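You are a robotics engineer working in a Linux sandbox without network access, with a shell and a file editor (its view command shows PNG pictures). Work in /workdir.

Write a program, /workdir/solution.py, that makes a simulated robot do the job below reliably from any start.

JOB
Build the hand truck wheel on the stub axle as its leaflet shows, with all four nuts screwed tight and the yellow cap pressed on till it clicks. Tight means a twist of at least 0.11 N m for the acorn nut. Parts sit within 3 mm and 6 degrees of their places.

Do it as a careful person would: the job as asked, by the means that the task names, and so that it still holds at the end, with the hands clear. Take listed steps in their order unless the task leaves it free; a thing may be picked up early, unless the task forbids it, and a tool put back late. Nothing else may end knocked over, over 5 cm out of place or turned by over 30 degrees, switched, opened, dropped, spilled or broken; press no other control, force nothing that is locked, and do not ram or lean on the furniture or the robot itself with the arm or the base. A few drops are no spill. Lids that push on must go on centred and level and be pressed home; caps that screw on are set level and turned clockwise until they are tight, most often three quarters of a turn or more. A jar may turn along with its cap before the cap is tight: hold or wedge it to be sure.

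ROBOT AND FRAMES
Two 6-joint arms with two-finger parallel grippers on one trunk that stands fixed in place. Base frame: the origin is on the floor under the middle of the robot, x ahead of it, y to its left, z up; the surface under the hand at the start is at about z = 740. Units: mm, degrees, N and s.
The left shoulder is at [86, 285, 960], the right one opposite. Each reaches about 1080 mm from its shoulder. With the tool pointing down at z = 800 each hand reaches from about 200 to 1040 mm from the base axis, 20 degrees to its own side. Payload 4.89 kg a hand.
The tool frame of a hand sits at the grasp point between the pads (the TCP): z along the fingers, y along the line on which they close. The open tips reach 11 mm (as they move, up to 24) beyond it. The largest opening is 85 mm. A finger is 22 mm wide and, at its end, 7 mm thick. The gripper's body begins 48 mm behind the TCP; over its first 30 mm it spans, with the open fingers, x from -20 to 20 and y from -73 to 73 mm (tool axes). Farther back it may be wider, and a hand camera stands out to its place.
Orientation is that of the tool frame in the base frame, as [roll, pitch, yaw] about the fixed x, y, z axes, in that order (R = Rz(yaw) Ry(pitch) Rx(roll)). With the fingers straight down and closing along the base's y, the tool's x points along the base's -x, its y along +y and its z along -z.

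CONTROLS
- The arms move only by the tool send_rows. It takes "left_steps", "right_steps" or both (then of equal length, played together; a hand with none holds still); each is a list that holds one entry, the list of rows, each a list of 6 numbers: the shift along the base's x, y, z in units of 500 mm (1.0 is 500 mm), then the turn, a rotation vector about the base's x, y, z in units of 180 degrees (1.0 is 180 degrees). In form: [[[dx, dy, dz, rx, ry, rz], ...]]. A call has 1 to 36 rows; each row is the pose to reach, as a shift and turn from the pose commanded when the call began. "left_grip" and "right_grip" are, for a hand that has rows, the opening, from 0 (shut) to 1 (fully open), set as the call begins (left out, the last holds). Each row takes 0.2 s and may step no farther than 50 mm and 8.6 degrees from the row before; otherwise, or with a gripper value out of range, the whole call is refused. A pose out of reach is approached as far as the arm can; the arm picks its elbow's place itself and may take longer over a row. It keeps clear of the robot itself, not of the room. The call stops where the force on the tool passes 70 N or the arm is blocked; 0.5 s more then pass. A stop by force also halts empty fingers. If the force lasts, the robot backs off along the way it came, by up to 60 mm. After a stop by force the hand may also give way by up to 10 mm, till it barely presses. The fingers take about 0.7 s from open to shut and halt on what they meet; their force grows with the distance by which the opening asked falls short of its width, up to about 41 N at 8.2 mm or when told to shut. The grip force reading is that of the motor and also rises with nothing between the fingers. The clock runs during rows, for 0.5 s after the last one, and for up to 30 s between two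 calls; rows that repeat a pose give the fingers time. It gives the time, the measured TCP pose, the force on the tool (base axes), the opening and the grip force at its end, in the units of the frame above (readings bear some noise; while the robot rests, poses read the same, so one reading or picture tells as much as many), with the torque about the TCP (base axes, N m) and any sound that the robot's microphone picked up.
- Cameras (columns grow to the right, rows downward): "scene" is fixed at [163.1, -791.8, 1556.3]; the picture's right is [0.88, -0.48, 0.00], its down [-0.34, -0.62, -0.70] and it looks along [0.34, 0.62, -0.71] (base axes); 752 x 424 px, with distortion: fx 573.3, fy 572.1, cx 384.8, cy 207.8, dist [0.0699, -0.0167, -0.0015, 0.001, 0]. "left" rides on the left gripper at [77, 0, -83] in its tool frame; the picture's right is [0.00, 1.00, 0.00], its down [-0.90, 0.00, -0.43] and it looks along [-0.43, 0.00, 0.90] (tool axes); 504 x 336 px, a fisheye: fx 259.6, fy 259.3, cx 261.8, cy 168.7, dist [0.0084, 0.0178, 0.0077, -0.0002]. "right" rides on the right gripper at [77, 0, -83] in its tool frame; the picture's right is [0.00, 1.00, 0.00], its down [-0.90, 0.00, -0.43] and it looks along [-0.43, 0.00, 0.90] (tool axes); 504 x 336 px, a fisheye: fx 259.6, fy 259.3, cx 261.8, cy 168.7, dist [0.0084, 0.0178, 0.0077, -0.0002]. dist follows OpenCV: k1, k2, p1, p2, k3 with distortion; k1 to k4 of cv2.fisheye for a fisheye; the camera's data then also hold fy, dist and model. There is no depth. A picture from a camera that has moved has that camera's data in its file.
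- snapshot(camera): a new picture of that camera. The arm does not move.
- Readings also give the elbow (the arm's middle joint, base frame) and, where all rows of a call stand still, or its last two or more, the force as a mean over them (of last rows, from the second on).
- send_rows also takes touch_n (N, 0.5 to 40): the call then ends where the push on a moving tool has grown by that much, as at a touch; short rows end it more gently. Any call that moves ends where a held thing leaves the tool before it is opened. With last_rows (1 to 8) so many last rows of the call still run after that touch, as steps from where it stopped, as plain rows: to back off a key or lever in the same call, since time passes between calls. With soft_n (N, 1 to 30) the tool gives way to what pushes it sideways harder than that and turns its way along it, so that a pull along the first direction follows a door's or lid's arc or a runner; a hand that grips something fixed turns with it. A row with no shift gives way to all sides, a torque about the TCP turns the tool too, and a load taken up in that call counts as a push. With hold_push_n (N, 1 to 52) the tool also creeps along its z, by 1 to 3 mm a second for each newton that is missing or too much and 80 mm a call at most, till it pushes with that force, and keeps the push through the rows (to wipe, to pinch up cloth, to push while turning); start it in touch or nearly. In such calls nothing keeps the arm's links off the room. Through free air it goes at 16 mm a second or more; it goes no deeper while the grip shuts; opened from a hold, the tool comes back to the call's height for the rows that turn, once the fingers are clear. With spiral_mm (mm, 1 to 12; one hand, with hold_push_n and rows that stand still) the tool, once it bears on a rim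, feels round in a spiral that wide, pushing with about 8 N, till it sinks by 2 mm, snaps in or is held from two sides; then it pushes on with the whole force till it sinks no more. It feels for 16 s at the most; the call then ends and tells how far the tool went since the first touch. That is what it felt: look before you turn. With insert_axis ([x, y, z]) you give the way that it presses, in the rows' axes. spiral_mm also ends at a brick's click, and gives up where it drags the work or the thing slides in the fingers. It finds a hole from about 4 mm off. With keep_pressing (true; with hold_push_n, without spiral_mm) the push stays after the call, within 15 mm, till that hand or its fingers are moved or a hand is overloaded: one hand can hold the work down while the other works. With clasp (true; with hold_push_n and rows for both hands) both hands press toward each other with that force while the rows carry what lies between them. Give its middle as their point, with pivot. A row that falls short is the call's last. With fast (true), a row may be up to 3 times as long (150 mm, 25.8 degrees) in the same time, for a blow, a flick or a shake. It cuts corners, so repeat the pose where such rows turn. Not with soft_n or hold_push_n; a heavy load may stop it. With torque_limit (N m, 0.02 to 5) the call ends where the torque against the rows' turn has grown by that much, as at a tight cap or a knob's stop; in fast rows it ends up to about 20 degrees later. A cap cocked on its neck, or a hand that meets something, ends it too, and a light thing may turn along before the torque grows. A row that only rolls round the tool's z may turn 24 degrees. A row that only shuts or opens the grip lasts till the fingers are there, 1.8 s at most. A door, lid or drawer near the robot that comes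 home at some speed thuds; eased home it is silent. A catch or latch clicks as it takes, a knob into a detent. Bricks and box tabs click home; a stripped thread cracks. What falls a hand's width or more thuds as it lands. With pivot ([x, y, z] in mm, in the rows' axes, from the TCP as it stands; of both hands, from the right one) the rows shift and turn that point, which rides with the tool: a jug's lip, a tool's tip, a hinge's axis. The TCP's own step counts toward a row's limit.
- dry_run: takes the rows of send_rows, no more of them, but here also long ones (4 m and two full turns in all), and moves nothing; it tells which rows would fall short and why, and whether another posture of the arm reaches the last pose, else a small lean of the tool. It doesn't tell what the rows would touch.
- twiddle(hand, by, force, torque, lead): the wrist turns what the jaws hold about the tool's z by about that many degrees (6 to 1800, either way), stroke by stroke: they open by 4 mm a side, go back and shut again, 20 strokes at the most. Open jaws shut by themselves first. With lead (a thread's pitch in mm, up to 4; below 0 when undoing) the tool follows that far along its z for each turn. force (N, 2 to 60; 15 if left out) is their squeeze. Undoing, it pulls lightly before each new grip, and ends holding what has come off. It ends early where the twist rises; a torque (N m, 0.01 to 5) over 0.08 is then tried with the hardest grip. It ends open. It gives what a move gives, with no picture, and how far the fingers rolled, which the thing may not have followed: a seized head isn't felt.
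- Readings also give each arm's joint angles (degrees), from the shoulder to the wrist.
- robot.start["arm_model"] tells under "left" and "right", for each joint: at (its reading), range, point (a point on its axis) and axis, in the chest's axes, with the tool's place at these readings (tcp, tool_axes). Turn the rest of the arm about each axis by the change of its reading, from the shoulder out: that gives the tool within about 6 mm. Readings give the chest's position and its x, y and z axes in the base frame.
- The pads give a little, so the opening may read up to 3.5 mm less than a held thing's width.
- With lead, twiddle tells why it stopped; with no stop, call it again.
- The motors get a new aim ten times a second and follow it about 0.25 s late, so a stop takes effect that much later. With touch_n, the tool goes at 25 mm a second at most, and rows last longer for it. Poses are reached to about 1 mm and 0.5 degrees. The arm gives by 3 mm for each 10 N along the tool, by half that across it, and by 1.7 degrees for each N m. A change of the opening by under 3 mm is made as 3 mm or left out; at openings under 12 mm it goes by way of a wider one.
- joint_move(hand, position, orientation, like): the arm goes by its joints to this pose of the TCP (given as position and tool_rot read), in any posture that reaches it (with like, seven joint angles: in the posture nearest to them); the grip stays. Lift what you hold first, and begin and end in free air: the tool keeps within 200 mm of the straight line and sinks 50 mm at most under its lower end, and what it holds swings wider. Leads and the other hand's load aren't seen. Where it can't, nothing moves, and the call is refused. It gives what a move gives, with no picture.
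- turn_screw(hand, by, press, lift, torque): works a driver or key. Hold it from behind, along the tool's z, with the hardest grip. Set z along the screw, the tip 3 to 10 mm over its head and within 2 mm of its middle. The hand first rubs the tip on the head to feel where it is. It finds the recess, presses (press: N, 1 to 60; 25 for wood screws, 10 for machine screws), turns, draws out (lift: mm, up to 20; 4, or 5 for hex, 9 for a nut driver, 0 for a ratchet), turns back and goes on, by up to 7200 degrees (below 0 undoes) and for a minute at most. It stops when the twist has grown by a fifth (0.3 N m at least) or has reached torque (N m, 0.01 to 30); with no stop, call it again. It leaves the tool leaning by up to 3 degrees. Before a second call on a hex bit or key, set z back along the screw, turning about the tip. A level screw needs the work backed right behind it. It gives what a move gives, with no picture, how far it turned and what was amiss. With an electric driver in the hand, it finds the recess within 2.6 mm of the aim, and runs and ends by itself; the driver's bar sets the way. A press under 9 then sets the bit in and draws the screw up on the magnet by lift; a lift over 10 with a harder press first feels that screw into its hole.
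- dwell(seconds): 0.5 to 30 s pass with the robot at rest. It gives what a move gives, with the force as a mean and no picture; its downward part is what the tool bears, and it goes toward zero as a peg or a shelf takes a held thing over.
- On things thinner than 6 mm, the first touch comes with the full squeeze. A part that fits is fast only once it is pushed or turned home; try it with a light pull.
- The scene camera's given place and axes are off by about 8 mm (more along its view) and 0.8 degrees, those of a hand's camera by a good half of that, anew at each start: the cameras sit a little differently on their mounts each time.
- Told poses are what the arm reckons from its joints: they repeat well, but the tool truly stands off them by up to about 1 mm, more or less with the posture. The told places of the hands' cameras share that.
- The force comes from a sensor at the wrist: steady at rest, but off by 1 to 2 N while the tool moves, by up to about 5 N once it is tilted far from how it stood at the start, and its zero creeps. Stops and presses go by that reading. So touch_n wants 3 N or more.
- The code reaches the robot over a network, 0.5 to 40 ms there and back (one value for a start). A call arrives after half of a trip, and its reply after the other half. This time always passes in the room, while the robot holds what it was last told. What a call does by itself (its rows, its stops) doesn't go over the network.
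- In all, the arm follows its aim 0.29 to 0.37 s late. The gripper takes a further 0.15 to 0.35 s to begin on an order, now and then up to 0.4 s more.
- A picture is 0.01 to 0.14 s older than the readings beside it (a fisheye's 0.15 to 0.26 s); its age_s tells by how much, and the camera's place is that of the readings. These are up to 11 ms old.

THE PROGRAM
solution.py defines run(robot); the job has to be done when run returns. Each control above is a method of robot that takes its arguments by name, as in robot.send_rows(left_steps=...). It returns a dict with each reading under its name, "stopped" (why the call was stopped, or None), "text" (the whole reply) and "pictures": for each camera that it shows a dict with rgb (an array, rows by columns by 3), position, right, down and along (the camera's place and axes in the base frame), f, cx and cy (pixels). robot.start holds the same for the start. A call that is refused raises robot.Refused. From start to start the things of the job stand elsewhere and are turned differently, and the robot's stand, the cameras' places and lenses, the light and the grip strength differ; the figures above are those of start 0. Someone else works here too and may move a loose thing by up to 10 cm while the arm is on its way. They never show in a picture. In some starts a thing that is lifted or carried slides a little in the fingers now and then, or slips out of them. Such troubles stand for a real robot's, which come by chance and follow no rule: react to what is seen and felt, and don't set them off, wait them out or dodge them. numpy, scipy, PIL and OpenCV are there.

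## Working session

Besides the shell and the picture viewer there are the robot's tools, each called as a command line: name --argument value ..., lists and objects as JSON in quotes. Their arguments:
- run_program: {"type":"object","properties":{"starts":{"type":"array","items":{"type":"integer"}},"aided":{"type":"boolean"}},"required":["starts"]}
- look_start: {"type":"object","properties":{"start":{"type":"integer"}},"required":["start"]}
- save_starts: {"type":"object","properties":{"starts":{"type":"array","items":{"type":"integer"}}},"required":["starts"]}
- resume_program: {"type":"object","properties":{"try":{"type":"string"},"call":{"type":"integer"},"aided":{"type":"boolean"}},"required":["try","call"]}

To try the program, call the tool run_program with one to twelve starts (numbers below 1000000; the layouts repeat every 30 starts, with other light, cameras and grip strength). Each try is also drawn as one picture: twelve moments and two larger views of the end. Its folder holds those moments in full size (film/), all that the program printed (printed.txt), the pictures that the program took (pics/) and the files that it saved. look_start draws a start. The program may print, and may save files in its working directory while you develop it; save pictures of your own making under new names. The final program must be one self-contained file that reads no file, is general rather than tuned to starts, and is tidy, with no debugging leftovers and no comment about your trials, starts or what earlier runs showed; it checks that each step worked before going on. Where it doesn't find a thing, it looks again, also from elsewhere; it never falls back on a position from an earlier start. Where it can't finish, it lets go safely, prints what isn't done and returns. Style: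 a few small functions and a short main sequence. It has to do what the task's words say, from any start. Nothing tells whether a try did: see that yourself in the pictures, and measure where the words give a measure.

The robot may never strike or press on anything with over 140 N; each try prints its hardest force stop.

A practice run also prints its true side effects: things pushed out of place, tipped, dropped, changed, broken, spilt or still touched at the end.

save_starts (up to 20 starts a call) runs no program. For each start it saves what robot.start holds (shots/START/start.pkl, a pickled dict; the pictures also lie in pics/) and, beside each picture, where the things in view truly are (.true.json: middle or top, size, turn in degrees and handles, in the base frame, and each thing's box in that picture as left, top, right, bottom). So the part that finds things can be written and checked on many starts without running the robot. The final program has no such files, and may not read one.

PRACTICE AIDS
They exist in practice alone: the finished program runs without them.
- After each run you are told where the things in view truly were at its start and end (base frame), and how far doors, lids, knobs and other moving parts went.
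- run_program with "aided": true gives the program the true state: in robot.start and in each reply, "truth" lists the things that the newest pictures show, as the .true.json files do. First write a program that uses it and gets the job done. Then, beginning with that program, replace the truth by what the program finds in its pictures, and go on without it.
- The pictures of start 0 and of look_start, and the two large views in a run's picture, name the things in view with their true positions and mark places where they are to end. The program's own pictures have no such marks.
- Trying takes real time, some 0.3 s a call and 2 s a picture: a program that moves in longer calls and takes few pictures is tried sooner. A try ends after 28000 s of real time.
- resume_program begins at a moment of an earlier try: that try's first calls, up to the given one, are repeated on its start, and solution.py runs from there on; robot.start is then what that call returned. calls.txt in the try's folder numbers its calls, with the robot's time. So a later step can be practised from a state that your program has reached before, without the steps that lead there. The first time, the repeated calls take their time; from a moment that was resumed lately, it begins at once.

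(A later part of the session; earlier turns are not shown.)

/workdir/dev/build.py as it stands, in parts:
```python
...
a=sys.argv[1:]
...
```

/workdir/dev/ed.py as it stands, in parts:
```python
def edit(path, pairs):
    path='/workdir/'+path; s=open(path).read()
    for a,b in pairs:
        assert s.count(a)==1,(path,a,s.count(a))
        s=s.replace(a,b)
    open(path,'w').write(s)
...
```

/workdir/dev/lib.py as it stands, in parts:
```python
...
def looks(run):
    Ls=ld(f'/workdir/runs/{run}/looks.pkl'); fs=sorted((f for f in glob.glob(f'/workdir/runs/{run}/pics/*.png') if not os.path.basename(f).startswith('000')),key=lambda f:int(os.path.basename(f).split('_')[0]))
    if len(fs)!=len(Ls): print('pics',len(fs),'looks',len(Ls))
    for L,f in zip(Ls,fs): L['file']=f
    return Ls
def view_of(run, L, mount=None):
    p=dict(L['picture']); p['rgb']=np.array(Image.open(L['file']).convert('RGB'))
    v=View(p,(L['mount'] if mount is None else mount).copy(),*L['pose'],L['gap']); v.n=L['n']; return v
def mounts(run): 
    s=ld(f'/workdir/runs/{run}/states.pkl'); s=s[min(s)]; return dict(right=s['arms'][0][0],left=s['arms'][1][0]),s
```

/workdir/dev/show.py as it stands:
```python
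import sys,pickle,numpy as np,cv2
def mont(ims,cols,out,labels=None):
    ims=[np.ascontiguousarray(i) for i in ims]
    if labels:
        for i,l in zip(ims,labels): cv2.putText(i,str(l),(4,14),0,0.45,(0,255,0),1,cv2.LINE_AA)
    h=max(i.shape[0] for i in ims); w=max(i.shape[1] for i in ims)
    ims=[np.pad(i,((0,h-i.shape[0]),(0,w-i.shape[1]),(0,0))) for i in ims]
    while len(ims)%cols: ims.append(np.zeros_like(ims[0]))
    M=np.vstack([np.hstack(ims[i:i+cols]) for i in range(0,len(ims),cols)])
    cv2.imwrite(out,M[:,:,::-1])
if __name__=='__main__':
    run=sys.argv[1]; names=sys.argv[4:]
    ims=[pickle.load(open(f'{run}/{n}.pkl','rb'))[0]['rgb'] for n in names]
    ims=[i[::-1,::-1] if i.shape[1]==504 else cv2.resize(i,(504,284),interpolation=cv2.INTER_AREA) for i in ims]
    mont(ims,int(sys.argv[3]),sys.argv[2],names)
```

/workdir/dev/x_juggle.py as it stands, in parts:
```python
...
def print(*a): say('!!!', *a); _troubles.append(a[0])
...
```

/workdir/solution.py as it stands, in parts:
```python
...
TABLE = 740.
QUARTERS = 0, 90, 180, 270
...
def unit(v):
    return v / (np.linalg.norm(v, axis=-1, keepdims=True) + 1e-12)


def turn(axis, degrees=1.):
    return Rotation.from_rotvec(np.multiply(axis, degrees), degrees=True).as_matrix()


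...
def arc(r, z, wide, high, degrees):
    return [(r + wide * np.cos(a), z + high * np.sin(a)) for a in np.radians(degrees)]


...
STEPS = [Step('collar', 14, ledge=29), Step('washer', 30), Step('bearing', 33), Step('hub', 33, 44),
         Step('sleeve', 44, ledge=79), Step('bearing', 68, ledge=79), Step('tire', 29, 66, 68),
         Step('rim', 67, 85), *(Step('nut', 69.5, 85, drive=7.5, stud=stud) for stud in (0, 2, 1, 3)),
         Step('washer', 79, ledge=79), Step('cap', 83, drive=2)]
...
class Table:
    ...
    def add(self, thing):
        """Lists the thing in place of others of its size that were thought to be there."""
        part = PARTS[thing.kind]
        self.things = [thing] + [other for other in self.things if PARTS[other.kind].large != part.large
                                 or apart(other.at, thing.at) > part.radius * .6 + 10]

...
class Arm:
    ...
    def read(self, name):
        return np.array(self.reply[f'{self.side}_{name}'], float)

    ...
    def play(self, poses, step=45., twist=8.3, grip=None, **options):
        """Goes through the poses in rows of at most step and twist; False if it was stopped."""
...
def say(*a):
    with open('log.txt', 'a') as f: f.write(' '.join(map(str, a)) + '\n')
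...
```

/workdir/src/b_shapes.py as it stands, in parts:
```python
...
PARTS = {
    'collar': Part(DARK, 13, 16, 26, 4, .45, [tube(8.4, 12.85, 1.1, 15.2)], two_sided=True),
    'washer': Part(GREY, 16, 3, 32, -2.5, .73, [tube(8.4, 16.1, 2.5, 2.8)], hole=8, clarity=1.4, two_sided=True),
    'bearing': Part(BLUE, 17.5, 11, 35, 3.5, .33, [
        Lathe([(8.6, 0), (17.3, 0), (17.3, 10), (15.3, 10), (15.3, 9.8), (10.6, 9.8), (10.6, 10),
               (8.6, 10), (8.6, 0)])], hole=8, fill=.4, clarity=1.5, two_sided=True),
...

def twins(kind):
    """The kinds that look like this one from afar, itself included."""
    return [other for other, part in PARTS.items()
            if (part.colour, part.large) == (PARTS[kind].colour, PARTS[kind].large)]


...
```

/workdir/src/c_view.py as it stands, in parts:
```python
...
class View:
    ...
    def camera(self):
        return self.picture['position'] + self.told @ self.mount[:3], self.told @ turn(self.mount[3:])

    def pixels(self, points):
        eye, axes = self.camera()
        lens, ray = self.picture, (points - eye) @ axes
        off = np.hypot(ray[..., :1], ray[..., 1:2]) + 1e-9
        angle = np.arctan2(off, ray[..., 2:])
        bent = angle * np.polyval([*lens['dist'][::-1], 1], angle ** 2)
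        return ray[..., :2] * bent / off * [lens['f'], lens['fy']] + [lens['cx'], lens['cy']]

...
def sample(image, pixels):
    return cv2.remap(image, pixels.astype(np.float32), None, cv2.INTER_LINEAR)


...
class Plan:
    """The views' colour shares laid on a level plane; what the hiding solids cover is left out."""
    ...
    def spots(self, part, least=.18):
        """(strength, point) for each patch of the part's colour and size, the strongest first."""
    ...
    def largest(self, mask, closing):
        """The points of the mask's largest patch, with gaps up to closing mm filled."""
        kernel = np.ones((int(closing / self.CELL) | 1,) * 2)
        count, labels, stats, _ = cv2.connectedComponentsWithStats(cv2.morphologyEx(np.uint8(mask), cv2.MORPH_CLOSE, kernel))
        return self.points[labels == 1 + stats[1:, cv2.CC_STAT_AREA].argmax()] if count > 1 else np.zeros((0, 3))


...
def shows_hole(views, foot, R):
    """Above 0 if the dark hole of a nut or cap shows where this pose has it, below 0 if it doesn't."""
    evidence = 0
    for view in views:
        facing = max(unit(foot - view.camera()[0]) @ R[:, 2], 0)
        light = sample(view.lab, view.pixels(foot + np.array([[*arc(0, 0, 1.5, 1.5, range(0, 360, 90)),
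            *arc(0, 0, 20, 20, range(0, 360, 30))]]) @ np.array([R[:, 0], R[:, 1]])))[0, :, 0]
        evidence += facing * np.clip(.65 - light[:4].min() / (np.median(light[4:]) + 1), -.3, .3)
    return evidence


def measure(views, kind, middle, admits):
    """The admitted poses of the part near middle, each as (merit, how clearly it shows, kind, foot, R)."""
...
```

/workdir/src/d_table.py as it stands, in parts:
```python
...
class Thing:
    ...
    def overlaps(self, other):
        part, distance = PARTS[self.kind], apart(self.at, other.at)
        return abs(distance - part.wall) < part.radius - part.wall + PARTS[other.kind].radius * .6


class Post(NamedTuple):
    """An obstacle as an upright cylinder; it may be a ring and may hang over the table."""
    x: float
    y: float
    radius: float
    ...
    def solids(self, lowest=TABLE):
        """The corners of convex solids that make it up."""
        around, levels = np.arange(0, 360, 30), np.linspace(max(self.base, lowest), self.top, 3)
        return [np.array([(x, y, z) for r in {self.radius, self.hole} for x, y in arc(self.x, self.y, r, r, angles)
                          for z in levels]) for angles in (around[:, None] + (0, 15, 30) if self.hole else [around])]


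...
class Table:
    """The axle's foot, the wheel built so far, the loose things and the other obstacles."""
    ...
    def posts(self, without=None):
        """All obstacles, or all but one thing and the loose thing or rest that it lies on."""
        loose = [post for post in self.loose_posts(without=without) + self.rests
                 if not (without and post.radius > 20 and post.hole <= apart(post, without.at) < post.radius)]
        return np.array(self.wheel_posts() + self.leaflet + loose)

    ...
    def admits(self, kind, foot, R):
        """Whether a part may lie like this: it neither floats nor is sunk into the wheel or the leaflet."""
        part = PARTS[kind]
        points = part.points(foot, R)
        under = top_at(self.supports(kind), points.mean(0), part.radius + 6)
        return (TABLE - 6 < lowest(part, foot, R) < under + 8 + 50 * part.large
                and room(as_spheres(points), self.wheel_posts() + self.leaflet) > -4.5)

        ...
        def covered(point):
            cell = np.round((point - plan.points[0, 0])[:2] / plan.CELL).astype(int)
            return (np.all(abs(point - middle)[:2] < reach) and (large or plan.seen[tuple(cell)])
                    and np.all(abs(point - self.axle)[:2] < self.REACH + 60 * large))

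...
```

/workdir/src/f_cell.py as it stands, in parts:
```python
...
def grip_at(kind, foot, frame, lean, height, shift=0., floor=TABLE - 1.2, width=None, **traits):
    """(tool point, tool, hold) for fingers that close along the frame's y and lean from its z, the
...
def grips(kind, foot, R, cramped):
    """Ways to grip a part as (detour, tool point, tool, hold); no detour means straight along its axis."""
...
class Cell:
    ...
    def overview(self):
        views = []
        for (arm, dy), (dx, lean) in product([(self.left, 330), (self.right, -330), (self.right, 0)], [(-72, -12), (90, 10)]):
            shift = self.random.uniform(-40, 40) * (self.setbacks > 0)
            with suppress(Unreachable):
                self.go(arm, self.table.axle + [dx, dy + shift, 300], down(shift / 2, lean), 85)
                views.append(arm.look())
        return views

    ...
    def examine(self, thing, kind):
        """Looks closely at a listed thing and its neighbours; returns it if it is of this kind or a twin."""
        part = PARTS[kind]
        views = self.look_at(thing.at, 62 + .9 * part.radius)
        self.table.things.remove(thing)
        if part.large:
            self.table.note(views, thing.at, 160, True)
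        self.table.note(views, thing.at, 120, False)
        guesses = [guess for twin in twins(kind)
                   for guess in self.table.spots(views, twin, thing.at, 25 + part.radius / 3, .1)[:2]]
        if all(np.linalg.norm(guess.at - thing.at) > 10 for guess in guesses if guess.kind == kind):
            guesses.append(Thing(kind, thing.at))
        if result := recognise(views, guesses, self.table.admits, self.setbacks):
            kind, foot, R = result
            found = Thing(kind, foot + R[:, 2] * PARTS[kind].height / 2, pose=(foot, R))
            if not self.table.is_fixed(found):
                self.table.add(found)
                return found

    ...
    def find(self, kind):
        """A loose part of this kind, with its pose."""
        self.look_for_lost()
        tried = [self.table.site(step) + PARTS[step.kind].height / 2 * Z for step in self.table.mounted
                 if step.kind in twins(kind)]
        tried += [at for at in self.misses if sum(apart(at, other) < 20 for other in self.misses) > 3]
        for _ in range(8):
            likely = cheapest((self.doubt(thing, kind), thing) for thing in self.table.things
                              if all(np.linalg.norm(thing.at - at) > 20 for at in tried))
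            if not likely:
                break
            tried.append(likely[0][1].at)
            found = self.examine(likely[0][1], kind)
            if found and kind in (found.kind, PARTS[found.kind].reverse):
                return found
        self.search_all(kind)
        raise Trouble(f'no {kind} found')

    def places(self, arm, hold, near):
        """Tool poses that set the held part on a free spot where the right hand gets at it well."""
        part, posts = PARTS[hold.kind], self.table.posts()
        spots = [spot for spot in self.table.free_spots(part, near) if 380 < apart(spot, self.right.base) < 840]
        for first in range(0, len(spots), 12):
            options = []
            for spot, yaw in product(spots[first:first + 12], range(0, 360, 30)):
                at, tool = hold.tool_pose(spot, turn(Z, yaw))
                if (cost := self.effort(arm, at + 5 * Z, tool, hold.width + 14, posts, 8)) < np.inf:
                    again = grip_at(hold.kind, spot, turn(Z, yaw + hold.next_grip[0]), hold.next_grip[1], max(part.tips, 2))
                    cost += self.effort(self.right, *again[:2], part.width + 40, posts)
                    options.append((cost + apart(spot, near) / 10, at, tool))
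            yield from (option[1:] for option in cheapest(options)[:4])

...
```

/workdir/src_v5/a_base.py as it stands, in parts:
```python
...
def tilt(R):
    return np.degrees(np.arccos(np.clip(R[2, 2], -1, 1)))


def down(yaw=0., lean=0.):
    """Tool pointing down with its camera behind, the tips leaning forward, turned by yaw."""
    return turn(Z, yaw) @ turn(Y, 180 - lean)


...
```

```bash
cd /workdir && cat src/g_job.py; cat dev/footer.py; cat dev/x_over.py; cat dev/x_drop.py
```

```text
# ---------------------------------------------------------------- building the wheel

def make_room(cell):
    """Moves off one small part that the wheel would hide; True once none is left."""
    cell.look_for_lost()
    for thing in sorted(cell.table.things, key=lambda thing: -thing.strength):
        if thing.kind in ('nut', 'washer', 'cap') and 50 < apart(thing.at, cell.table.axle) < WHEEL_ROOM:
            if (found := cell.examine(thing, thing.kind)) and found.kind != 'sleeve':
                cell.take(found, aside=True)
            return False
    return True


def check_seat(view, hold, at, tool):
    """Corrects the hold by a picture, for the part may have slid or tipped in the fingers."""
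    part, results = PARTS[hold.kind], []
    doubt = errors((.4, .3, 1.5), (1.5 if part.wall else .5, 2, 3 * part.studs), tool)
    for slide in range(0, min(int(part.height - part.tips), 13), 4):
        foot, R, _, sharpness = fit([view], part.bodies, at + tool @ (hold.foot + slide * Z), tool @ hold.R, doubt)
        results.append((sharpness - slide / 80, foot, R))
    _, foot, R = max(results, key=lambda result: result[0])
    hold.foot, hold.R = (foot - at) @ tool, tool.T @ R


def aim(cell, step):
    """Holds the part over its site, checks in a picture how it sits in the fingers and lines it up."""
    arm, table, hold = cell.right, cell.table, cell.right.hold

    def pose(quarter):
        over = np.array([*table.site(step)[:2], TABLE + AXLE_HEIGHT + 15])
        return hold.tool_pose(over, turn(Z, table.wheel_yaw + quarter))

    quarter = min(QUARTERS, key=lambda q: cell.effort(arm, *pose(q), hold.width, table.posts()))
    cell.go(arm, *pose(quarter))
    view = arm.look()
    check_seat(view, hold, *arm.measured())
    if step.stud is not None and not table.find_wheel(view):
        raise Trouble('the studs do not show clearly')
    arm.move([pose(quarter)])


def foot_height(arm):
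    at, tool = arm.measured()
    return (at + tool @ arm.hold.foot)[2] - TABLE


def slip_on(arm, step):
    """Lowers the held part onto the axle or stud as far as it or the fingers go."""
    def sink():
        arm.lower(foot_height(arm) - goal + (4 if step.drive else 1.5), 7, [foot_height(arm) - step.entry])

    def stuck():
        return foot_height(arm) > (goal + step.entry) / 2

    goal = max(step.seat + step.drive, step.ledge - arm.hold.foot[2] + tip_reach(arm.hold.width))
    over, arm.heard = arm.at - (foot_height(arm) - step.entry) * Z, ''
    sink()
    if step.kind == 'tire':     # held by one side, it would cock in a spiral
        for shift in arc(0, 0, 1.6, 1.6, range(0, 600, 100)):
            if stuck():
                arm.move([(over + [*shift, 0], arm.tool)])
                sink()
    elif stuck():
        arm.play([(arm.at, arm.tool)], hold_push_n=10, spiral_mm=4)
    if stuck() or step.kind == 'nut' and foot_height(arm) < goal - 3:
        raise Trouble(f'the {step.kind} does not go on')


def press_home(arm):
    arm.lower(9, 19)
    if 'snap' not in arm.heard and 'click' not in arm.heard:
        raise Trouble('the cap did not click')


def tighten(arm, idle):
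    """Nudges the nut on until the twist over idle is ample or forces the fingers apart, then eases off.
    True if the nut is tight."""
    twists, most, gap = [], 0., arm.read('finger_gap')
    for nudge in range(14):
        arm.spin(2.5)
        twists.append(arm.read('wrist_torque')[2] - idle)
        most, forced = max(most, sum(twists[-3:]) / 3), arm.read('finger_gap') > gap + 1
        if most > AMPLE or forced or nudge > 2 and most < .04 or arm.roll(arm.at, arm.tool) > arm.ROLL + 3:
            break
    for _ in range(4):
        if arm.read('wrist_torque')[2] - idle > .06:
            arm.spin(-2.5)
    return most > (TIGHT if forced else AMPLE)


def screw_down(arm, table, step):
    """Turns the nut in the fingers clockwise, stroke by stroke, until it is down and tight."""
    at, thread = table.site(step) + (11.5 + tip_reach(13)) * Z, step.drive / PITCH * 360
    idle = []
    while table.turned < 2 * thread:
        arm.grip(21)
        arm.move([(at, arm.tool)])
        arm.spin(-60 * ((arm.roll(arm.at, arm.tool) + arm.ROLL) // 60))
        idle.append(arm.read('wrist_torque')[2])
        start = arm.roll(arm.at, arm.tool)
        if abs(arm.grip(0) - PARTS['nut'].width) > 3:
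            raise Trouble('the nut is not between the fingers')
        stroke = 60 * ((arm.ROLL - start) // 60)
        quick = np.clip(thread - 300 - table.turned, 0, stroke)
        free = ((not quick or arm.spin(quick, torque_limit=.08))
                and (quick == stroke or arm.spin(stroke - quick, 6, torque_limit=.06)))
        tight = not free and tighten(arm, np.mean(idle[-5:]))
        table.turned += arm.roll(arm.at, arm.tool) - start
        if tight and table.turned < thread - 300:
            raise Trouble('the nut binds before it is down')
        if tight:
            return
    raise Trouble('the nut does not get tight')


def look_down(cell, step):
    arm, table, part = cell.right, cell.table, PARTS[step.kind]
    height = max(TABLE + step.seat + part.height + 45 + .7 * part.radius, TABLE + AXLE_HEIGHT + 30)
    at, tools = np.array([*table.site(step)[:2], height]), [down(table.wheel_yaw + yaw) for yaw in QUARTERS]
    cell.go(arm, at, min(tools, key=lambda tool: cell.effort(arm, at, tool, 85, table.posts())), 85)
    return arm.look()


def height_over_seat(cell, step, colour):
    """Looks how high the part is on its site; infinite if it is not there or shows less of its colour."""
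    view, table, part = look_down(cell, step), cell.table, PARTS[step.kind]
    if HUB in table.mounted:
        table.find_wheel(view, step.stud)
    site, doubt = table.site(step), errors((.7, .7, 2 + step.drive / 3), (1.5, 1.5, 4 * part.studs))
    foot, R, _, sharpness = fit([view], part.bodies, site, turn(Z, table.wheel_yaw), doubt)
    there = sharpness > .9 and view.colour_share(part, foot, R) >= colour and apart(foot, site) < 4 and tilt(R) < 7
    return foot[2] - site[2] if there else np.inf


def lower_to_site(cell, step, height, opening, touch):
    """Lowers the finger tips to a height over the part's seat; False if they meet something before."""
    arm, table = cell.right, cell.table
    poses = [grip_at(step.kind, table.site(step), turn(Z, table.wheel_yaw + yaw), 0, height)[:2] for yaw in QUARTERS]
    cell.go(arm, *min(poses, key=lambda pose: abs(arm.roll(*pose))), opening, hover=25 * Z)
    return arm.lower(25, touch) > 21


def is_on(cell, step, colour=0.):
    """Whether the part is on its site. One that hangs just over its seat is pushed down first."""
    part, height = PARTS[step.kind], height_over_seat(cell, step, colour)
    if 3.5 < height < 15 and not step.drive and not part.wall:
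        lower_to_site(cell, step, part.height - 8, max(part.width - 10, 20), 10)
        height = height_over_seat(cell, step, colour)
    return -6 < height < 6 + step.drive


def grip_on_site(cell, step):
    """Grips a part that is on its site but not driven home; False if the fingers miss it."""
    arm, part = cell.right, PARTS[step.kind]
    if lower_to_site(cell, step, step.drive + part.tips, part.width + 12, 6) and abs(arm.grip(0) - part.width) < 2.5:
        return True
    arm.grip(part.width + 12)
    return False


def has_fallen_on(cell, step):
    """Whether a part that was lost is on its site; if it has yet to be driven home, it is gripped there."""
    if step.drive:
        return is_on(cell, step, PARTS[step.kind].shows) and grip_on_site(cell, step)
    return cell.last and apart(cell.last.at, cell.table.site(step)) < 25 and is_on(cell, step, PARTS[step.kind].shows)


def mount(cell, step):
    """One attempt at a step; True if the part is on."""
    arm, table = cell.right, cell.table
    if not (cell.setbacks and has_fallen_on(cell, step)):
        if not cell.take(cell.find(step.kind)):
            return False
        table.turned = 0.
        aim(cell, step)
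        slip_on(arm, step)
    arm.hold, cell.last, cell.lost = None, Thing(step.kind, table.site(step)), True
    try:
        if step.kind == 'cap':
            press_home(arm)
        elif step.kind == 'nut':
            screw_down(arm, table, step)
    finally:
        arm.grip(PARTS[step.kind].width + 9)
    if not step.drive and not is_on(cell, step):
        raise Trouble(f'the {step.kind} is not in its place')
    table.mounted.append(step)
    cell.last, cell.lost, table.turned = None, False, 0.
    return True


def straighten(cell):
    """Turns the wheel by its rim towards the way that it stands in the leaflet; True once it does."""
    if not cell.table.find_wheel(look_down(cell, RIM)):
        raise Trouble('the wheel does not show clearly')
    off = (cell.table.wheel_yaw + 45) % 90 - 45
    if abs(off) > 2 and grip_on_site(cell, RIM):
        cell.right.spin(off, 4, torque_limit=.3)
        cell.right.grip(PARTS['rim'].width + 9)
        cell.table.wheel_yaw -= off
    return abs(off) <= 2


def withdraw(cell):
    for arm in cell.arms:
        cell.persist(lambda: cell.go(arm, arm.rest, down()) or True, attempts=2)


def run(robot):
    cell, steps = Cell(robot), list(STEPS)
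    if cell.persist(cell.survey, attempts=3):
        while steps:
            if steps[0].kind in ('hub', 'tire'):
                cell.persist(make_room, cell)
            if not cell.persist(mount, cell, steps[0]):
                break
            steps.pop(0)
    if not steps:
        cell.persist(straighten, cell, attempts=4)
    withdraw(cell)
    print('Not done: ' + ', '.join(step.kind for step in steps) if steps else 'The wheel is built.')


# ================================================================ dev only
import pickle, time, sys, traceback, base64
np.set_printoptions(suppress=True, precision=2, linewidth=250)
RESUME = None
KIND = {'plate': 'rim', **{k: k for k in PARTS}}
def say(*a):
    with open('log.txt', 'a') as f: f.write(' '.join(map(str, a)) + '\n')
def print(*a): say('!!!', *a); sys.stdout.write(f'[{Spy.t:.0f}] ' + ' '.join(map(str, a)) + '\n')
class Spy:
    t, n, truth, looks, states = 0, 0, None, [], {}
    def __init__(s, robot): s.robot, s.start, s.Refused = robot, robot.start, robot.Refused
    def send_rows(s, **k):
        r = s.robot.send_rows(**k); Spy.n += 1; Spy.t = r['t']; side = 'right' if 'right_steps' in k else 'left'
        g = lambda n: np.array(r[f'{side}_{n}'])
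        who = [f.name for f in traceback.extract_stack()[-5:-1] if f.name not in ('play', 'move', 'wrapped')]
        o = {a.replace(side + '_', ''): (round(b * 85) if 'grip' in a else b) for a, b in k.items() if 'steps' not in a and b is not False}
        extra = [l for l in r['text'].split('\n') if 'reach' in l or 'spiral' in l or 'felt' in l or ('hold_push_n' in k and ':' not in l)]
        say(f"  {Spy.n} t{r['t']:.0f} {side[0]} {'.'.join(who[-2:])} {len(k[side + '_steps'][0])} {o or ''} p{g('position')} F{g('contact_force')} Tz{g('wrist_torque')[2]} gap{g('finger_gap')} q{np.delete(g('joint angles'), 2).round().astype(int).tolist()}",
            (r['stopped'] or '')[:75], r.get('heard') or '', extra or '')
        if 'spiral_mm' in k: say('   SPIRAL', r['text'].split('\n')[-3:])
        return r
    def dry_run(s, **k):
        r = s.robot.dry_run(**k); Spy.n += 1
        if 'every row is in reach' not in r['text']: say(f'  {Spy.n} DRY', r['text'][:260].replace('\n', ' '))
        return r
    def snapshot(s, **k):
        r = s.robot.snapshot(**k); Spy.n += 1; Spy.truth = r.get('truth'); return r
def true_of(kind, at):
    ts = [t for t in Spy.truth or [] if KIND.get(t['name'].split()[-1]) == kind]
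    return min(ts, key=lambda t: np.linalg.norm(t['centre'] - at)) if ts else None
def versus(kind, foot, R):
    c = foot + R[:, 2] * PARTS[kind].height / 2; t = true_of(kind, c)
    return f"{kind} c{c} tilt {tilt(R):.1f} yaw {heading(R[:, 0]):.1f} dir {heading(-R[:, 2]):.0f}" + (f" | err {c - t['centre']} true tilt {t['tilt']} yaw {t['yaw']}" if t else '')
_look = Arm.look
def look(arm):
    v = _look(arm); who = [f.name for f in traceback.extract_stack()[-4:-1]]
    v.n = Spy.n; Spy.looks.append(dict(n=Spy.n, who=who, side=arm.side, pose=arm.measured(), gap=arm.read('finger_gap'), mount=arm.mount.copy(), truth=Spy.truth,
                                       picture={k: x for k, x in v.picture.items() if k != 'rgb'}))
    pickle.dump(Spy.looks, open('looks.pkl', 'wb')); return v
Arm.look = look
_fit = fit
def fit(views, bodies, foot, R, *a):
    r = _fit(views, bodies, foot, R, *a); who = sys._getframe(1).f_code.co_name
    if who == 'check_seat': return r
    if who == 'match' and len(a[-1]) == 3 and a[-1][0] == 6: pass
    elif who != 'measure':
        kind = next((k for k, p in PARTS.items() if p.bodies is bodies), None)
        say(f' FIT {who} #{views[-1].n} moved {r[0] - foot} turned {turn_between(R, r[1])} len {r[2]:.0f} sharp {r[3]:.2f}', versus(kind, *r[:2]) if kind else (r[0], round(heading(r[1][:, 0]), 1), views[0].mount if bodies is STAND else (t := true_of('hub', r[0])) and (t['centre'], t['yaw'] % 90)))
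    return r
fit.__name__ = 'fit'
_cs = check_seat
def check_seat(view, hold, at, tool):
    f0, R0 = at + tool @ hold.foot, tool @ hold.R; _cs(view, hold, at, tool); f, R = at + tool @ hold.foot, tool @ hold.R
    say(f' FIT aim #{view.n} moved {f - f0} turned {turn_between(R0, R)} len 0 sharp 0', versus(hold.kind, f, R))
_tighten = tighten
def tighten(*a):
    r = _tighten(*a); say(f' TWIST {r:.3f} idle {a[1]:.3f}'); return r
_fw = Table.find_wheel
def find_wheel(tb, view, *a):
    r = _fw(tb, view, *a); t = true_of('hub', tb.wheel); say(f' WHEEL #{view.n} {r} {tb.wheel} yaw {tb.wheel_yaw:.1f}', t and (t['centre'], (t['yaw'] + 45) % 90 - 45)); return r
Table.find_wheel = find_wheel
_measure = measure
def measure(views, kind, *a):
    rs = list(_measure(views, kind, *a)); r = max(rs, key=lambda r: r[0], default=None)
    if r: say(f' MEASURE #{views[-1].n} merit {r[0]:.1f} clarity {r[1]:.2f}', versus(*r[2:]))
    return rs
_examine = Cell.examine
def examine(cell, thing, kind):
    say(f'EXAMINE {thing.kind} {thing.at} {thing.strength:.2f} for {kind}'); return _examine(cell, thing, kind)
Cell.examine = examine
_take = Cell.take
def take(cell, thing, aside=False):
    say(f'TAKE {thing.kind} {thing.at} aside={aside}'); return _take(cell, thing, aside)
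Cell.take = take
_screw = screw_down
def screw_down(*a):
    _screw(*a); say('SCREWED', a[1].turned)
_persist = Cell.persist
def persist(cell, action, *a, **k):
    tb = cell.table
    if tb:
        say(f'==== {action.__name__} {a[1:]} call {Spy.n} t{Spy.t:.0f}', ' '.join(f'{t.kind}{t.at[:2].round()}{t.strength:.2f}' for t in tb.things))
        Spy.states[Spy.n] = dict(axle=tb.axle, wheel=tb.wheel, wheel_yaw=tb.wheel_yaw, leaflet=[*map(tuple, tb.leaflet)], rests=[*map(tuple, tb.rests)], done=len(tb.mounted),
            things=[(t.kind, t.at, t.strength) for t in tb.things], arms=[(x.mount.copy(), x.at, x.tool) for x in cell.arms], busy=cell.busy.side, n=Spy.n)
        pickle.dump(Spy.states, open('states.pkl', 'wb'))
    if RESUME and action.__name__ == 'survey':
        s = pickle.loads(base64.b64decode(RESUME)); tb = cell.table = Table(s['axle']); Spy.n = s['n']
        tb.wheel, tb.wheel_yaw, tb.leaflet, tb.rests, tb.mounted = s['wheel'], s['wheel_yaw'], [Post(*p) for p in s['leaflet']], [Post(*p) for p in s['rests']], STEPS[:s['done']]
        tb.things = [Thing(*t) for t in s['things']]; cell.busy = getattr(cell, s['busy'])
        for x, (m, at, tool) in zip(cell.arms, s['arms']): x.mount[:], x.at, x.tool = m, at, tool
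        return True
    if action.__name__ == 'mount' and a[1] in tb.mounted: return True
    if action.__name__ == 'make_room' and RESUME and len(tb.mounted) > 6: return True
    if action.__name__ == 'mount' and STEPS.index(a[1]) >= STOP: return False
    return _persist(cell, action, *a, **k)
Cell.persist = persist
STOP = 99
_run = run
def run(robot):
    try: _run(Spy(robot))
    except Exception: say(traceback.format_exc()); print('CRASH', traceback.format_exc().split('\n')[-2][:200])


# dev only: turns the hub and the rim upside down, then recovers them
from dataclasses import replace
KIND.update({'upturned hub': 'hub', 'upturned rim': 'rim'})
_to = true_of
def true_of(kind, at): return _to(KIND[kind], at)
def upturn(cell, kind):
    thing = cell.find(kind)
    if thing.kind != kind: return True
    arm, hover, hold, ready = cell.reach_for(thing, True); arm.close_on(hold, hover); cell.table.things.remove(thing)
    cell.put_down(cell.hand_over(arm, 'upturned ' + kind)); cell.last.kind = kind
    return True
def _run(robot):
    cell = Cell(robot); cell.persist(cell.survey, attempts=3); tb = cell.table
    for kind in ('hub', 'rim'):
        print('upturn', kind, cell.persist(upturn, cell, kind, attempts=2))
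        print('fetch', kind, cell.persist(lambda: cell.take(cell.find(kind)), attempts=5))
        if cell.right.hold: cell.persist(lambda: cell.put_down(cell.right) or True, attempts=1)


# dev only: lets go of a carried part on the way
_rng, _move, _dropped = None, Arm.move, {}
RATE = .4
def move(arm, poses, **o):
    global _rng
    if _rng is None: _rng = np.random.default_rng(int(abs(arm.robot.start['pictures']['scene']['rgb'].sum())) + Spy.n)
    caller = sys._getframe(1).f_code.co_name
    if not (arm.hold and caller == 'travel' and len(poses) > 4 and _dropped.get(arm.hold.kind, 0) < (4 if arm.hold.kind == 'nut' else 1) and _rng.random() < RATE):
        return _move(arm, poses, **o)
    k = int(_rng.integers(2, len(poses))); kind = arm.hold.kind; _dropped[kind] = _dropped.get(kind, 0) + 1
    _move(arm, poses[:k], **o)
    hold, arm.hold = arm.hold, None
    _move(arm, poses[k:k + 3], **{**o, 'grip': hold.width + 12})
    lost = Thing(kind, arm.at + arm.tool @ hold.foot)
    arm.robot.robot.dwell(seconds=1); Spy.n += 1
    r = arm.robot.robot.snapshot(camera='scene'); Spy.n += 1; Spy.looks.append(dict(n=Spy.n, who=['scene'], side='scene'))
    say('DROP', kind, lost.at, [(t['centre'], t['tilt']) for t in r['truth'] if KIND.get(t['name'].split()[-1]) == kind])
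    raise Dropped(f'DROP {kind} at {lost.at.round()}', lost)
Arm.move = move
```

```bash
cd /workdir && cat dev/lib.py | head -60; ls runs | tail -5; grep -n "EXAMINE\|MEASURE\|TAKE\|!!!" runs/031_start60/log.txt | head -40
```

```text
import glob,pickle,sys,time,re,os
for _f in sorted(glob.glob('/workdir/src/[a-y]_*.py')): exec(compile(open(_f).read(),_f,'exec'))
sys.path.insert(0,'/workdir/dev')
from show import mont
np.set_printoptions(suppress=True,precision=2,linewidth=200)
def ld(f): return pickle.load(open(f,'rb'))
def overlay(v,bodies,foot,R,size=300,half=None):
    eye,_=v.camera(); P,_=contour(bodies,(eye-foot)@R); q=v.pixels(P@R.T+foot)
    c=(q.min(0)+q.max(0))/2; h=half or np.abs(q-c).max()*1.3; k=size/2/h
    A=np.array([[k,0,size/2-k*c[0]],[0,k,size/2-k*c[1]]])
    im=cv2.warpAffine(v.picture['rgb'],A,(size,size),flags=cv2.INTER_CUBIC)
    for w in q: cv2.circle(im,tuple(int(round(a)) for a in A@[*w,1]),1 if size>250 else 0,(0,255,0),-1)
    return im[::-1,::-1]
CAL=ld('/workdir/out/cal.pkl')
KIND={'collar':'collar','washer':'washer','bearing':'bearing','hub':'hub','sleeve':'sleeve','tire':'tire','plate':'rim','nut':'nut','cap':'cap'}
def truth_pose(t):
    k=KIND[t['name'].split()[-1]]; c=np.array(t['centre'],float)
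    if t['tilt']<10: R=turn(Z,t['yaw'])
    elif k=='nut': R=turn(Z,t['yaw']+90)@turn(Y,-90)
    else: R=turn(Y,-t['tilt'])
    return c-R[:,2]*t['size'][2]/2,R
def pairs(kinds=None):
    for f in sorted(glob.glob('/workdir/runs/013_start*/*_a.pkl')):
        run='runs/'+f.split('/')[-2]; tag=f.split('/')[-1][:-6]; k=KIND[re.sub(r'\d','',tag)]
        if kinds and k not in kinds: continue
        m=CAL[run,'left' if k=='nut' else 'right'].copy()
        (pa,ra),(pb,rb)=ld(f),ld(f[:-5]+'b.pkl')
        c=np.array(pb['position'])+150*np.array(pb['along'])
        ts=[t for t in rb['truth'] if KIND.get(t['name'].split()[-1])==k]
        t=min(ts,key=lambda t:np.linalg.norm(t['centre']-c))
        yield run,tag,k,[V(pa,m),V(pb,m)],t

CAMAX=Rotation.from_matrix(np.array([[0,1,0],[-.9,0,-.43],[-.43,0,.9]]).T).as_matrix()
def toolpose(p):
    A=np.column_stack([p[a] for a in ('right','down','along')]); R=Rotation.from_matrix(A@CAMAX.T).as_matrix()
    return np.array(p['position'])-R@[77,0,-83],R
def V(p,m,gap=85): return View(p,m,*toolpose(p),gap)
SHAPES={k:p.bodies for k,p in PARTS.items()}; SHAPES['stand']=STAND
from PIL import Image
def looks(run):
    Ls=ld(f'/workdir/runs/{run}/looks.pkl'); fs=sorted((f for f in glob.glob(f'/workdir/runs/{run}/pics/*.png') if not os.path.basename(f).startswith('000')),key=lambda f:int(os.path.basename(f).split('_')[0]))
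    if len(fs)!=len(Ls): print('pics',len(fs),'looks',len(Ls))
    for L,f in zip(Ls,fs): L['file']=f
    return Ls
def view_of(run, L, mount=None):
    p=dict(L['picture']); p['rgb']=np.array(Image.open(L['file']).convert('RGB'))
    v=View(p,(L['mount'] if mount is None else mount).copy(),*L['pose'],L['gap']); v.n=L['n']; return v
def mounts(run): 
    s=ld(f'/workdir/runs/{run}/states.pkl'); s=s[min(s)]; return dict(right=s['arms'][0][0],left=s['arms'][1][0]),s
028_start99
029_start112
030_start60
030_start62
031_start60
26:EXAMINE hub [ 369.53 -107.6   751.  ] 0.59 for hub
30: MEASURE #67 merit 56.5 clarity 1.54 hub c[ 365.31 -104.4   766.49] tilt 0.0 yaw 17.7 dir -180 | err [0.31 0.6  0.49] true tilt 0 yaw 107.0
31: MEASURE #67 merit 19.9 clarity 1.02 upturned rim c[ 365.79 -104.24  747.92] tilt 0.0 yaw 28.4 dir -180 | err [-67.21 196.76   1.92] true tilt 0 yaw 69.0
32: MEASURE #67 merit 56.1 clarity 1.53 hub c[ 365.33 -104.38  766.37] tilt 0.0 yaw 17.7 dir -180 | err [0.33 0.62 0.37] true tilt 0 yaw 107.0
48:!!! upturn hub True
50:EXAMINE hub [455.47 175.46 766.12] 1.00 for hub
54: MEASURE #93 merit 11.0 clarity 0.68 hub c[460.26 176.29 777.76] tilt 0.0 yaw 7.8 dir -180 | err [ 4.26  0.29 11.76] true tilt 180 yaw -149.0
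55: MEASURE #93 merit 22.1 clarity 0.98 rim c[459.49 179.21 772.1 ] tilt 23.1 yaw -125.0 dir 51 | err [ 26.49 480.21  26.1 ] true tilt 0 yaw 69.0
56: MEASURE #93 merit 21.9 clarity 1.14 upturned rim c[457.43 176.94 776.51] tilt 22.5 yaw -128.5 dir 48 | err [ 24.43 477.94  30.51] true tilt 0 yaw 69.0
57: MEASURE #93 merit 10.9 clarity 0.68 hub c[460.32 176.25 777.5 ] tilt 0.0 yaw 7.8 dir -180 | err [ 4.32  0.25 11.5 ] true tilt 180 yaw -149.0
58:EXAMINE hub [475.47 177.46 751.  ] 0.58 for hub
61: MEASURE #98 merit 11.3 clarity 0.68 hub c[455.73 179.26 778.89] tilt 0.0 yaw 1.9 dir -180 | err [-0.27  3.26 12.89] true tilt 180 yaw -149.0
62: MEASURE #98 merit 21.5 clarity 0.95 rim c[457.88 179.06 774.56] tilt 19.6 yaw -127.0 dir 55 | err [ 24.88 480.06  28.56] true tilt 0 yaw 69.0
63: MEASURE #98 merit 97.5 clarity 1.85 upturned hub c[456.53 176.19 766.94] tilt 0.0 yaw 31.4 dir -180 | err [0.53 0.19 0.94] true tilt 180 yaw -149.0
64: MEASURE #98 merit 13.1 clarity 0.86 upturned rim c[468.25 179.49 769.75] tilt 26.7 yaw -62.4 dir 124 | err [ 35.25 480.49  23.75] true tilt 0 yaw 69.0
66:TAKE upturned hub [456.55 176.25 766.5 ] aside=False
81:EXAMINE hub [455.7  175.33 766.33] 1.00 for hub
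85: MEASURE #124 merit 61.4 clarity 1.62 hub c[456.31 176.01 766.23] tilt 0.0 yaw 31.3 dir -180 | err [0.31 1.01 0.23] true tilt 0 yaw 121.0
86: MEASURE #124 merit 21.6 clarity 1.08 upturned rim c[456.6  176.25 746.35] tilt 0.0 yaw 29.4 dir -180 | err [ 23.6  477.25   0.35] true tilt 0 yaw 69.0
88:TAKE hub [456.28 175.98 766.5 ] aside=False
92:!!! fetch hub True
98:EXAMINE rim [ 437.53 -299.6   751.  ] 0.79 for rim
102: MEASURE #138 merit 73.6 clarity 1.69 rim c[ 433.29 -300.3   747.  ] tilt 0.0 yaw 69.3 dir -180 | err [0.29 0.7  1.  ] true tilt 0 yaw 69.0
103: MEASURE #138 merit 50.3 clarity 1.63 upturned rim c[ 433.38 -300.31  752.43] tilt 0.0 yaw -12.7 dir -180 | err [0.38 0.69 6.43] true tilt 0 yaw 69.0
119:!!! upturn rim True
121:EXAMINE rim [405.47 325.23 749.85] 1.00 for rim
125: MEASURE #164 merit 33.9 clarity 1.16 rim c[406.51 326.02 740.47] tilt 0.0 yaw 38.8 dir -180
126: MEASURE #164 merit 81.7 clarity 2.08 upturned rim c[406.48 326.2  746.06] tilt 0.0 yaw 30.6 dir -180
128:TAKE upturned rim [406.49 326.2  746.  ] aside=False
143:EXAMINE rim [405.79 325.47 747.63] 1.00 for rim
147: MEASURE #190 merit 76.8 clarity 1.73 rim c[406.22 325.82 746.71] tilt 0.0 yaw 31.6 dir -180 | err [0.22 0.82 0.71] true tilt 0 yaw 121.0
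148: MEASURE #190 merit 55.1 clarity 1.69 upturned rim c[406.22 325.86 752.33] tilt 0.0 yaw 22.3 dir -180 | err [0.22 0.86 6.33] true tilt 0 yaw 121.0
150:TAKE rim [406.32 325.95 746.  ] aside=False
154:!!! fetch rim True
```

```bash
cd /workdir && cat > dev/t_up.py <<'E'
from lib import *
run='031_start60'; Ls=looks(run); m,s=mounts(run)
tb=Table(s['axle']); tb.leaflet=[Post(*p) for p in s['leaflet']]
i=[k for k,L in enumerate(Ls) if L['n']==93][0]
views=[view_of(run,L) for L in Ls[i-1:i+1]]
at=np.array([455.47,175.46,766.12])
for g in tb.spots(views,'upturned hub',at,25+62.5/3,.1)[:2]+[Thing('upturned hub',at)]:
    print(g.at,g.strength)
    for r in measure(views,'upturned hub',g.at,lambda *a:True): print('  ',round(r[0],1),round(r[1],2),r[3],tilt(r[4]).round(),tb.admits(*r[2:]))
E
cd dev && python3 t_up.py
```

```text
[464.64 182.63 772.5 ] 0.8443528467268895
[455.47 175.46 766.12] 1.0
   74.4 1.64 [456.68 176.21 740.83] 0.0 True
   88.0 1.78 [456.64 176.21 740.85] 0.0 True
   74.3 1.64 [456.66 176.21 740.84] 0.0 True
```

```bash
cd /workdir && python3 - <<'E'
import sys; sys.path.insert(0,'dev')
from ed import *
edit('src/f_cell.py',[("""        if all(np.linalg.norm(guess.at - thing.at) > 10 for guess in guesses if guess.kind == kind):
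            guesses.append(Thing(kind, thing.at))
""","""        near = [guess.kind for guess in guesses if np.linalg.norm(guess.at - thing.at) < 10]
        guesses += [Thing(form, thing.at) for form in forms(kind) if form not in near]
"""),
("found and kind in (found.kind, PARTS[found.kind].reverse):","found and found.kind in forms(kind):")])
edit('src/b_shapes.py',[('''def twins(kind):''','''def forms(kind):
    """This kind, upright and upside down."""
    return [other for other, part in PARTS.items() if kind in (other, part.reverse)]


def twins(kind):''')])
E
awk 'length>120 {print FILENAME": "FNR": "length": "$0}' src/*.py
```

```text
src/c_view.py: 119: 122:             pull = np.maximum(strength, 0) ** 3 * np.exp(-(offsets - (moves @ best)[:, None]) ** 2 * 5 / span ** 2) + 1e-9
src/c_view.py: 121: 127:             best = np.linalg.solve(moves.T * trust @ moves + prior, moves.T @ (trust * (pull @ offsets) / pull.sum(1)) - moved)
src/c_view.py: 165: 125:         count, labels, stats, _ = cv2.connectedComponentsWithStats(cv2.morphologyEx(np.uint8(mask), cv2.MORPH_CLOSE, kernel))
src/d_table.py: 125: 126:         return [Post(*t.at[:2], max(part.radius, 12) + 1, TABLE + 54 if part.large else t.at[2] + 13, 49 * (t.kind == 'tire'))
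src/d_table.py: 160: 121:         plan = Plan(views, middle, reach + (130 if large else 30), [solid for post in hiding for solid in post.solids()])
src/d_table.py: 168: 121:         found = [Thing(kind, point, strength) for kind, part in PARTS.items() if part.large == large and not part.reverse
src/f_cell.py: 135: 126:         for (arm, dy), (dx, lean) in product([(self.left, 330), (self.right, -330), (self.right, 0)], [(-72, -12), (90, 10)]):
src/f_cell.py: 258: 124:                     again = grip_at(hold.kind, spot, turn(Z, yaw + hold.next_grip[0]), hold.next_grip[1], max(part.tips, 2))
src/f_cell.py: 268: 123:         for (detour, at, tool, hold), spare in product(grips(thing.kind, *thing.pose, cramped), (19, 11, 6)[:2 + cramped]):
```

```bash
cd /workdir && python3 - <<'E'
import sys; sys.path.insert(0,'dev')
from ed import *
edit('src/c_view.py',[
("""            pull = np.maximum(strength, 0) ** 3 * np.exp(-(offsets - (moves @ best)[:, None]) ** 2 * 5 / span ** 2) + 1e-9
            trust = weight * pull.sum(1) ** .33 / 20
            best = np.linalg.solve(moves.T * trust @ moves + prior, moves.T @ (trust * (pull @ offsets) / pull.sum(1)) - moved)
""","""            nearness = np.exp(-(offsets - (moves @ best)[:, None]) ** 2 * 5 / span ** 2)
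            pull = np.maximum(strength, 0) ** 3 * nearness + 1e-9
            trust, wanted = weight * pull.sum(1) ** .33 / 20, pull @ offsets / pull.sum(1)
            best = np.linalg.solve(moves.T * trust @ moves + prior, moves.T @ (trust * wanted) - moved)
"""),
("""        kernel = np.ones((int(closing / self.CELL) | 1,) * 2)
        count, labels, stats, _ = cv2.connectedComponentsWithStats(cv2.morphologyEx(np.uint8(mask), cv2.MORPH_CLOSE, kernel))
""","""        closed = cv2.morphologyEx(np.uint8(mask), cv2.MORPH_CLOSE, np.ones((int(closing / self.CELL) | 1,) * 2))
        count, labels, stats, _ = cv2.connectedComponentsWithStats(closed)
"""),
("""    evidence = 0
    for view in views:
        facing = max(unit(foot - view.camera()[0]) @ R[:, 2], 0)
        light = sample(view.lab, view.pixels(foot + np.array([[*arc(0, 0, 1.5, 1.5, range(0, 360, 90)),
            *arc(0, 0, 20, 20, range(0, 360, 30))]]) @ np.array([R[:, 0], R[:, 1]])))[0, :, 0]
""","""    rings, evidence = np.array([arc(0, 0, 1.5, 1.5, QUARTERS) + arc(0, 0, 20, 20, range(0, 360, 30))]), 0
    for view in views:
        facing = max(unit(foot - view.camera()[0]) @ R[:, 2], 0)
        light = sample(view.lab, view.pixels(foot + rings @ R.T[:2]))[0, :, 0]
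""")])
edit('src/d_table.py',[
("""        return [Post(*t.at[:2], max(part.radius, 12) + 1, TABLE + 54 if part.large else t.at[2] + 13, 49 * (t.kind == 'tire'))
                for t in self.things if (part := PARTS[t.kind]).large in sizes and t is not without]
""","""        return [thing.post() for thing in self.things if PARTS[thing.kind].large in sizes and thing is not without]
"""),
("""        return abs(distance - part.wall) < part.radius - part.wall + PARTS[other.kind].radius * .6
""","""        return abs(distance - part.wall) < part.radius - part.wall + PARTS[other.kind].radius * .6

    def post(self):
        part = PARTS[self.kind]
        top = TABLE + 54 if part.large else self.at[2] + 13
        return Post(*self.at[:2], max(part.radius, 12) + 1, top, 49 * (self.kind == 'tire'))
"""),
("""        plan = Plan(views, middle, reach + (130 if large else 30), [solid for post in hiding for solid in post.solids()])
""","""        solids = [solid for post in hiding for solid in post.solids()]
        plan = Plan(views, middle, reach + (130 if large else 30), solids)
"""),
("""        found = [Thing(kind, point, strength) for kind, part in PARTS.items() if part.large == large and not part.reverse
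                 for strength, point in plan.spots(part) if covered(point)]
""","""        kinds = [kind for kind, part in PARTS.items() if part.large == large and not part.reverse]
        found = [Thing(kind, point, strength) for kind in kinds for strength, point in plan.spots(PARTS[kind])
                 if covered(point)]
""")])
edit('src/f_cell.py',[
("""        views = []
        for (arm, dy), (dx, lean) in product([(self.left, 330), (self.right, -330), (self.right, 0)], [(-72, -12), (90, 10)]):
""","""        views, lanes = [], [(self.left, 330), (self.right, -330), (self.right, 0)]
        for (arm, dy), (dx, lean) in product(lanes, [(-72, -12), (90, 10)]):
"""),
("""        part, posts = PARTS[hold.kind], self.table.posts()
        spots""","""        part, posts, (next_yaw, next_lean) = PARTS[hold.kind], self.table.posts(), hold.next_grip
        spots"""),
("""again = grip_at(hold.kind, spot, turn(Z, yaw + hold.next_grip[0]), hold.next_grip[1], max(part.tips, 2))""",
 """again = grip_at(hold.kind, spot, turn(Z, yaw + next_yaw), next_lean, max(part.tips, 2))"""),
("""        for (detour, at, tool, hold), spare in product(grips(thing.kind, *thing.pose, cramped), (19, 11, 6)[:2 + cramped]):
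""","""        spares = (19, 11, 6) if cramped else (19, 11)
        for (detour, at, tool, hold), spare in product(grips(thing.kind, *thing.pose, cramped), spares):
""")])
E
awk 'length>120 {print FILENAME": "FNR": "length": "$0}' src/*.py; python3 dev/build.py final && python3 -m pyflakes solution.py 2>&1 | head; cat dev/build.py
```

```text
1463 lines
python3.13: No module named pyflakes
# build.py [final] [resume RUN CALL] [stop N] [extra FILE]
import sys,glob,pickle,base64
a=sys.argv[1:]
s=''.join(open(f).read() for f in sorted(glob.glob('/workdir/src/[a-y]_*.py')))
if 'final' not in a:
    f=open('/workdir/dev/footer.py').read()
    if 'resume' in a:
        i=a.index('resume'); st=pickle.load(open(a[i+1]+'/states.pkl','rb'))[int(a[i+2])]
        f=f.replace('RESUME = None','RESUME = '+repr(base64.b64encode(pickle.dumps(st))))
    if 'stop' in a: f=f.replace('STOP = 99','STOP = '+a[a.index('stop')+1])
    if 'extra' in a: f+=open(a[a.index('extra')+1]).read()
    s+=f
open('/workdir/solution.py','w').write(s); compile(s,'s','exec'); print(len(s.split('\n')),'lines')
```

```bash
cd /workdir && cat > dev/unused.py <<'E'
import ast,collections,re
s=open('/workdir/solution.py').read(); t=ast.parse(s)
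words=collections.Counter(re.findall(r'[A-Za-z_]\w*',s))
names=set()
for n in ast.walk(t):
    if isinstance(n,(ast.FunctionDef,ast.ClassDef)): names.add(n.name)
    if isinstance(n,ast.Name) and isinstance(n.ctx,ast.Store): names.add(n.id)
    if isinstance(n,ast.Attribute) and isinstance(n.ctx,ast.Store): names.add(n.attr)
    if isinstance(n,ast.alias): names.add(n.asname or n.name)
print([n for n in names if words[n]<2])
for f in ast.walk(t):
    if isinstance(f,ast.FunctionDef):
        st={n.id for n in ast.walk(f) if isinstance(n,ast.Name) and isinstance(n.ctx,ast.Store)}|{a.arg for a in f.args.args}
        ld={n.id for n in ast.walk(f) if isinstance(n,ast.Name) and isinstance(n.ctx,ast.Load)}
        if st-ld-{'_','self'}: print(f.name,st-ld-{'_','self'})
        if f.end_lineno-f.lineno>22: print('long',f.name,f.end_lineno-f.lineno)
E
python3 dev/unused.py
cat > dev/x_push.py <<'E'


# dev only: lets go of bearings a little cocked, and makes every part look high once
_slip, _seen = slip_on, set()
def slip_on(arm, step):
    _slip(arm, step)
    if step is STEPS[5]:
        arm.play([(arm.at + 2 * Z, turn(arm.tool[:, 1], 7) @ arm.tool)])
_hos = height_over_seat
def height_over_seat(cell, step, colour):
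    h = _hos(cell, step, colour); say(' HEIGHT', step, h)
    if step not in _seen and h < 3.5: _seen.add(step); return 5.
    return h
E
python3 dev/build.py stop 8 extra dev/x_push.py
```

```text
[]
long fit 30
long play 23
1579 lines
```

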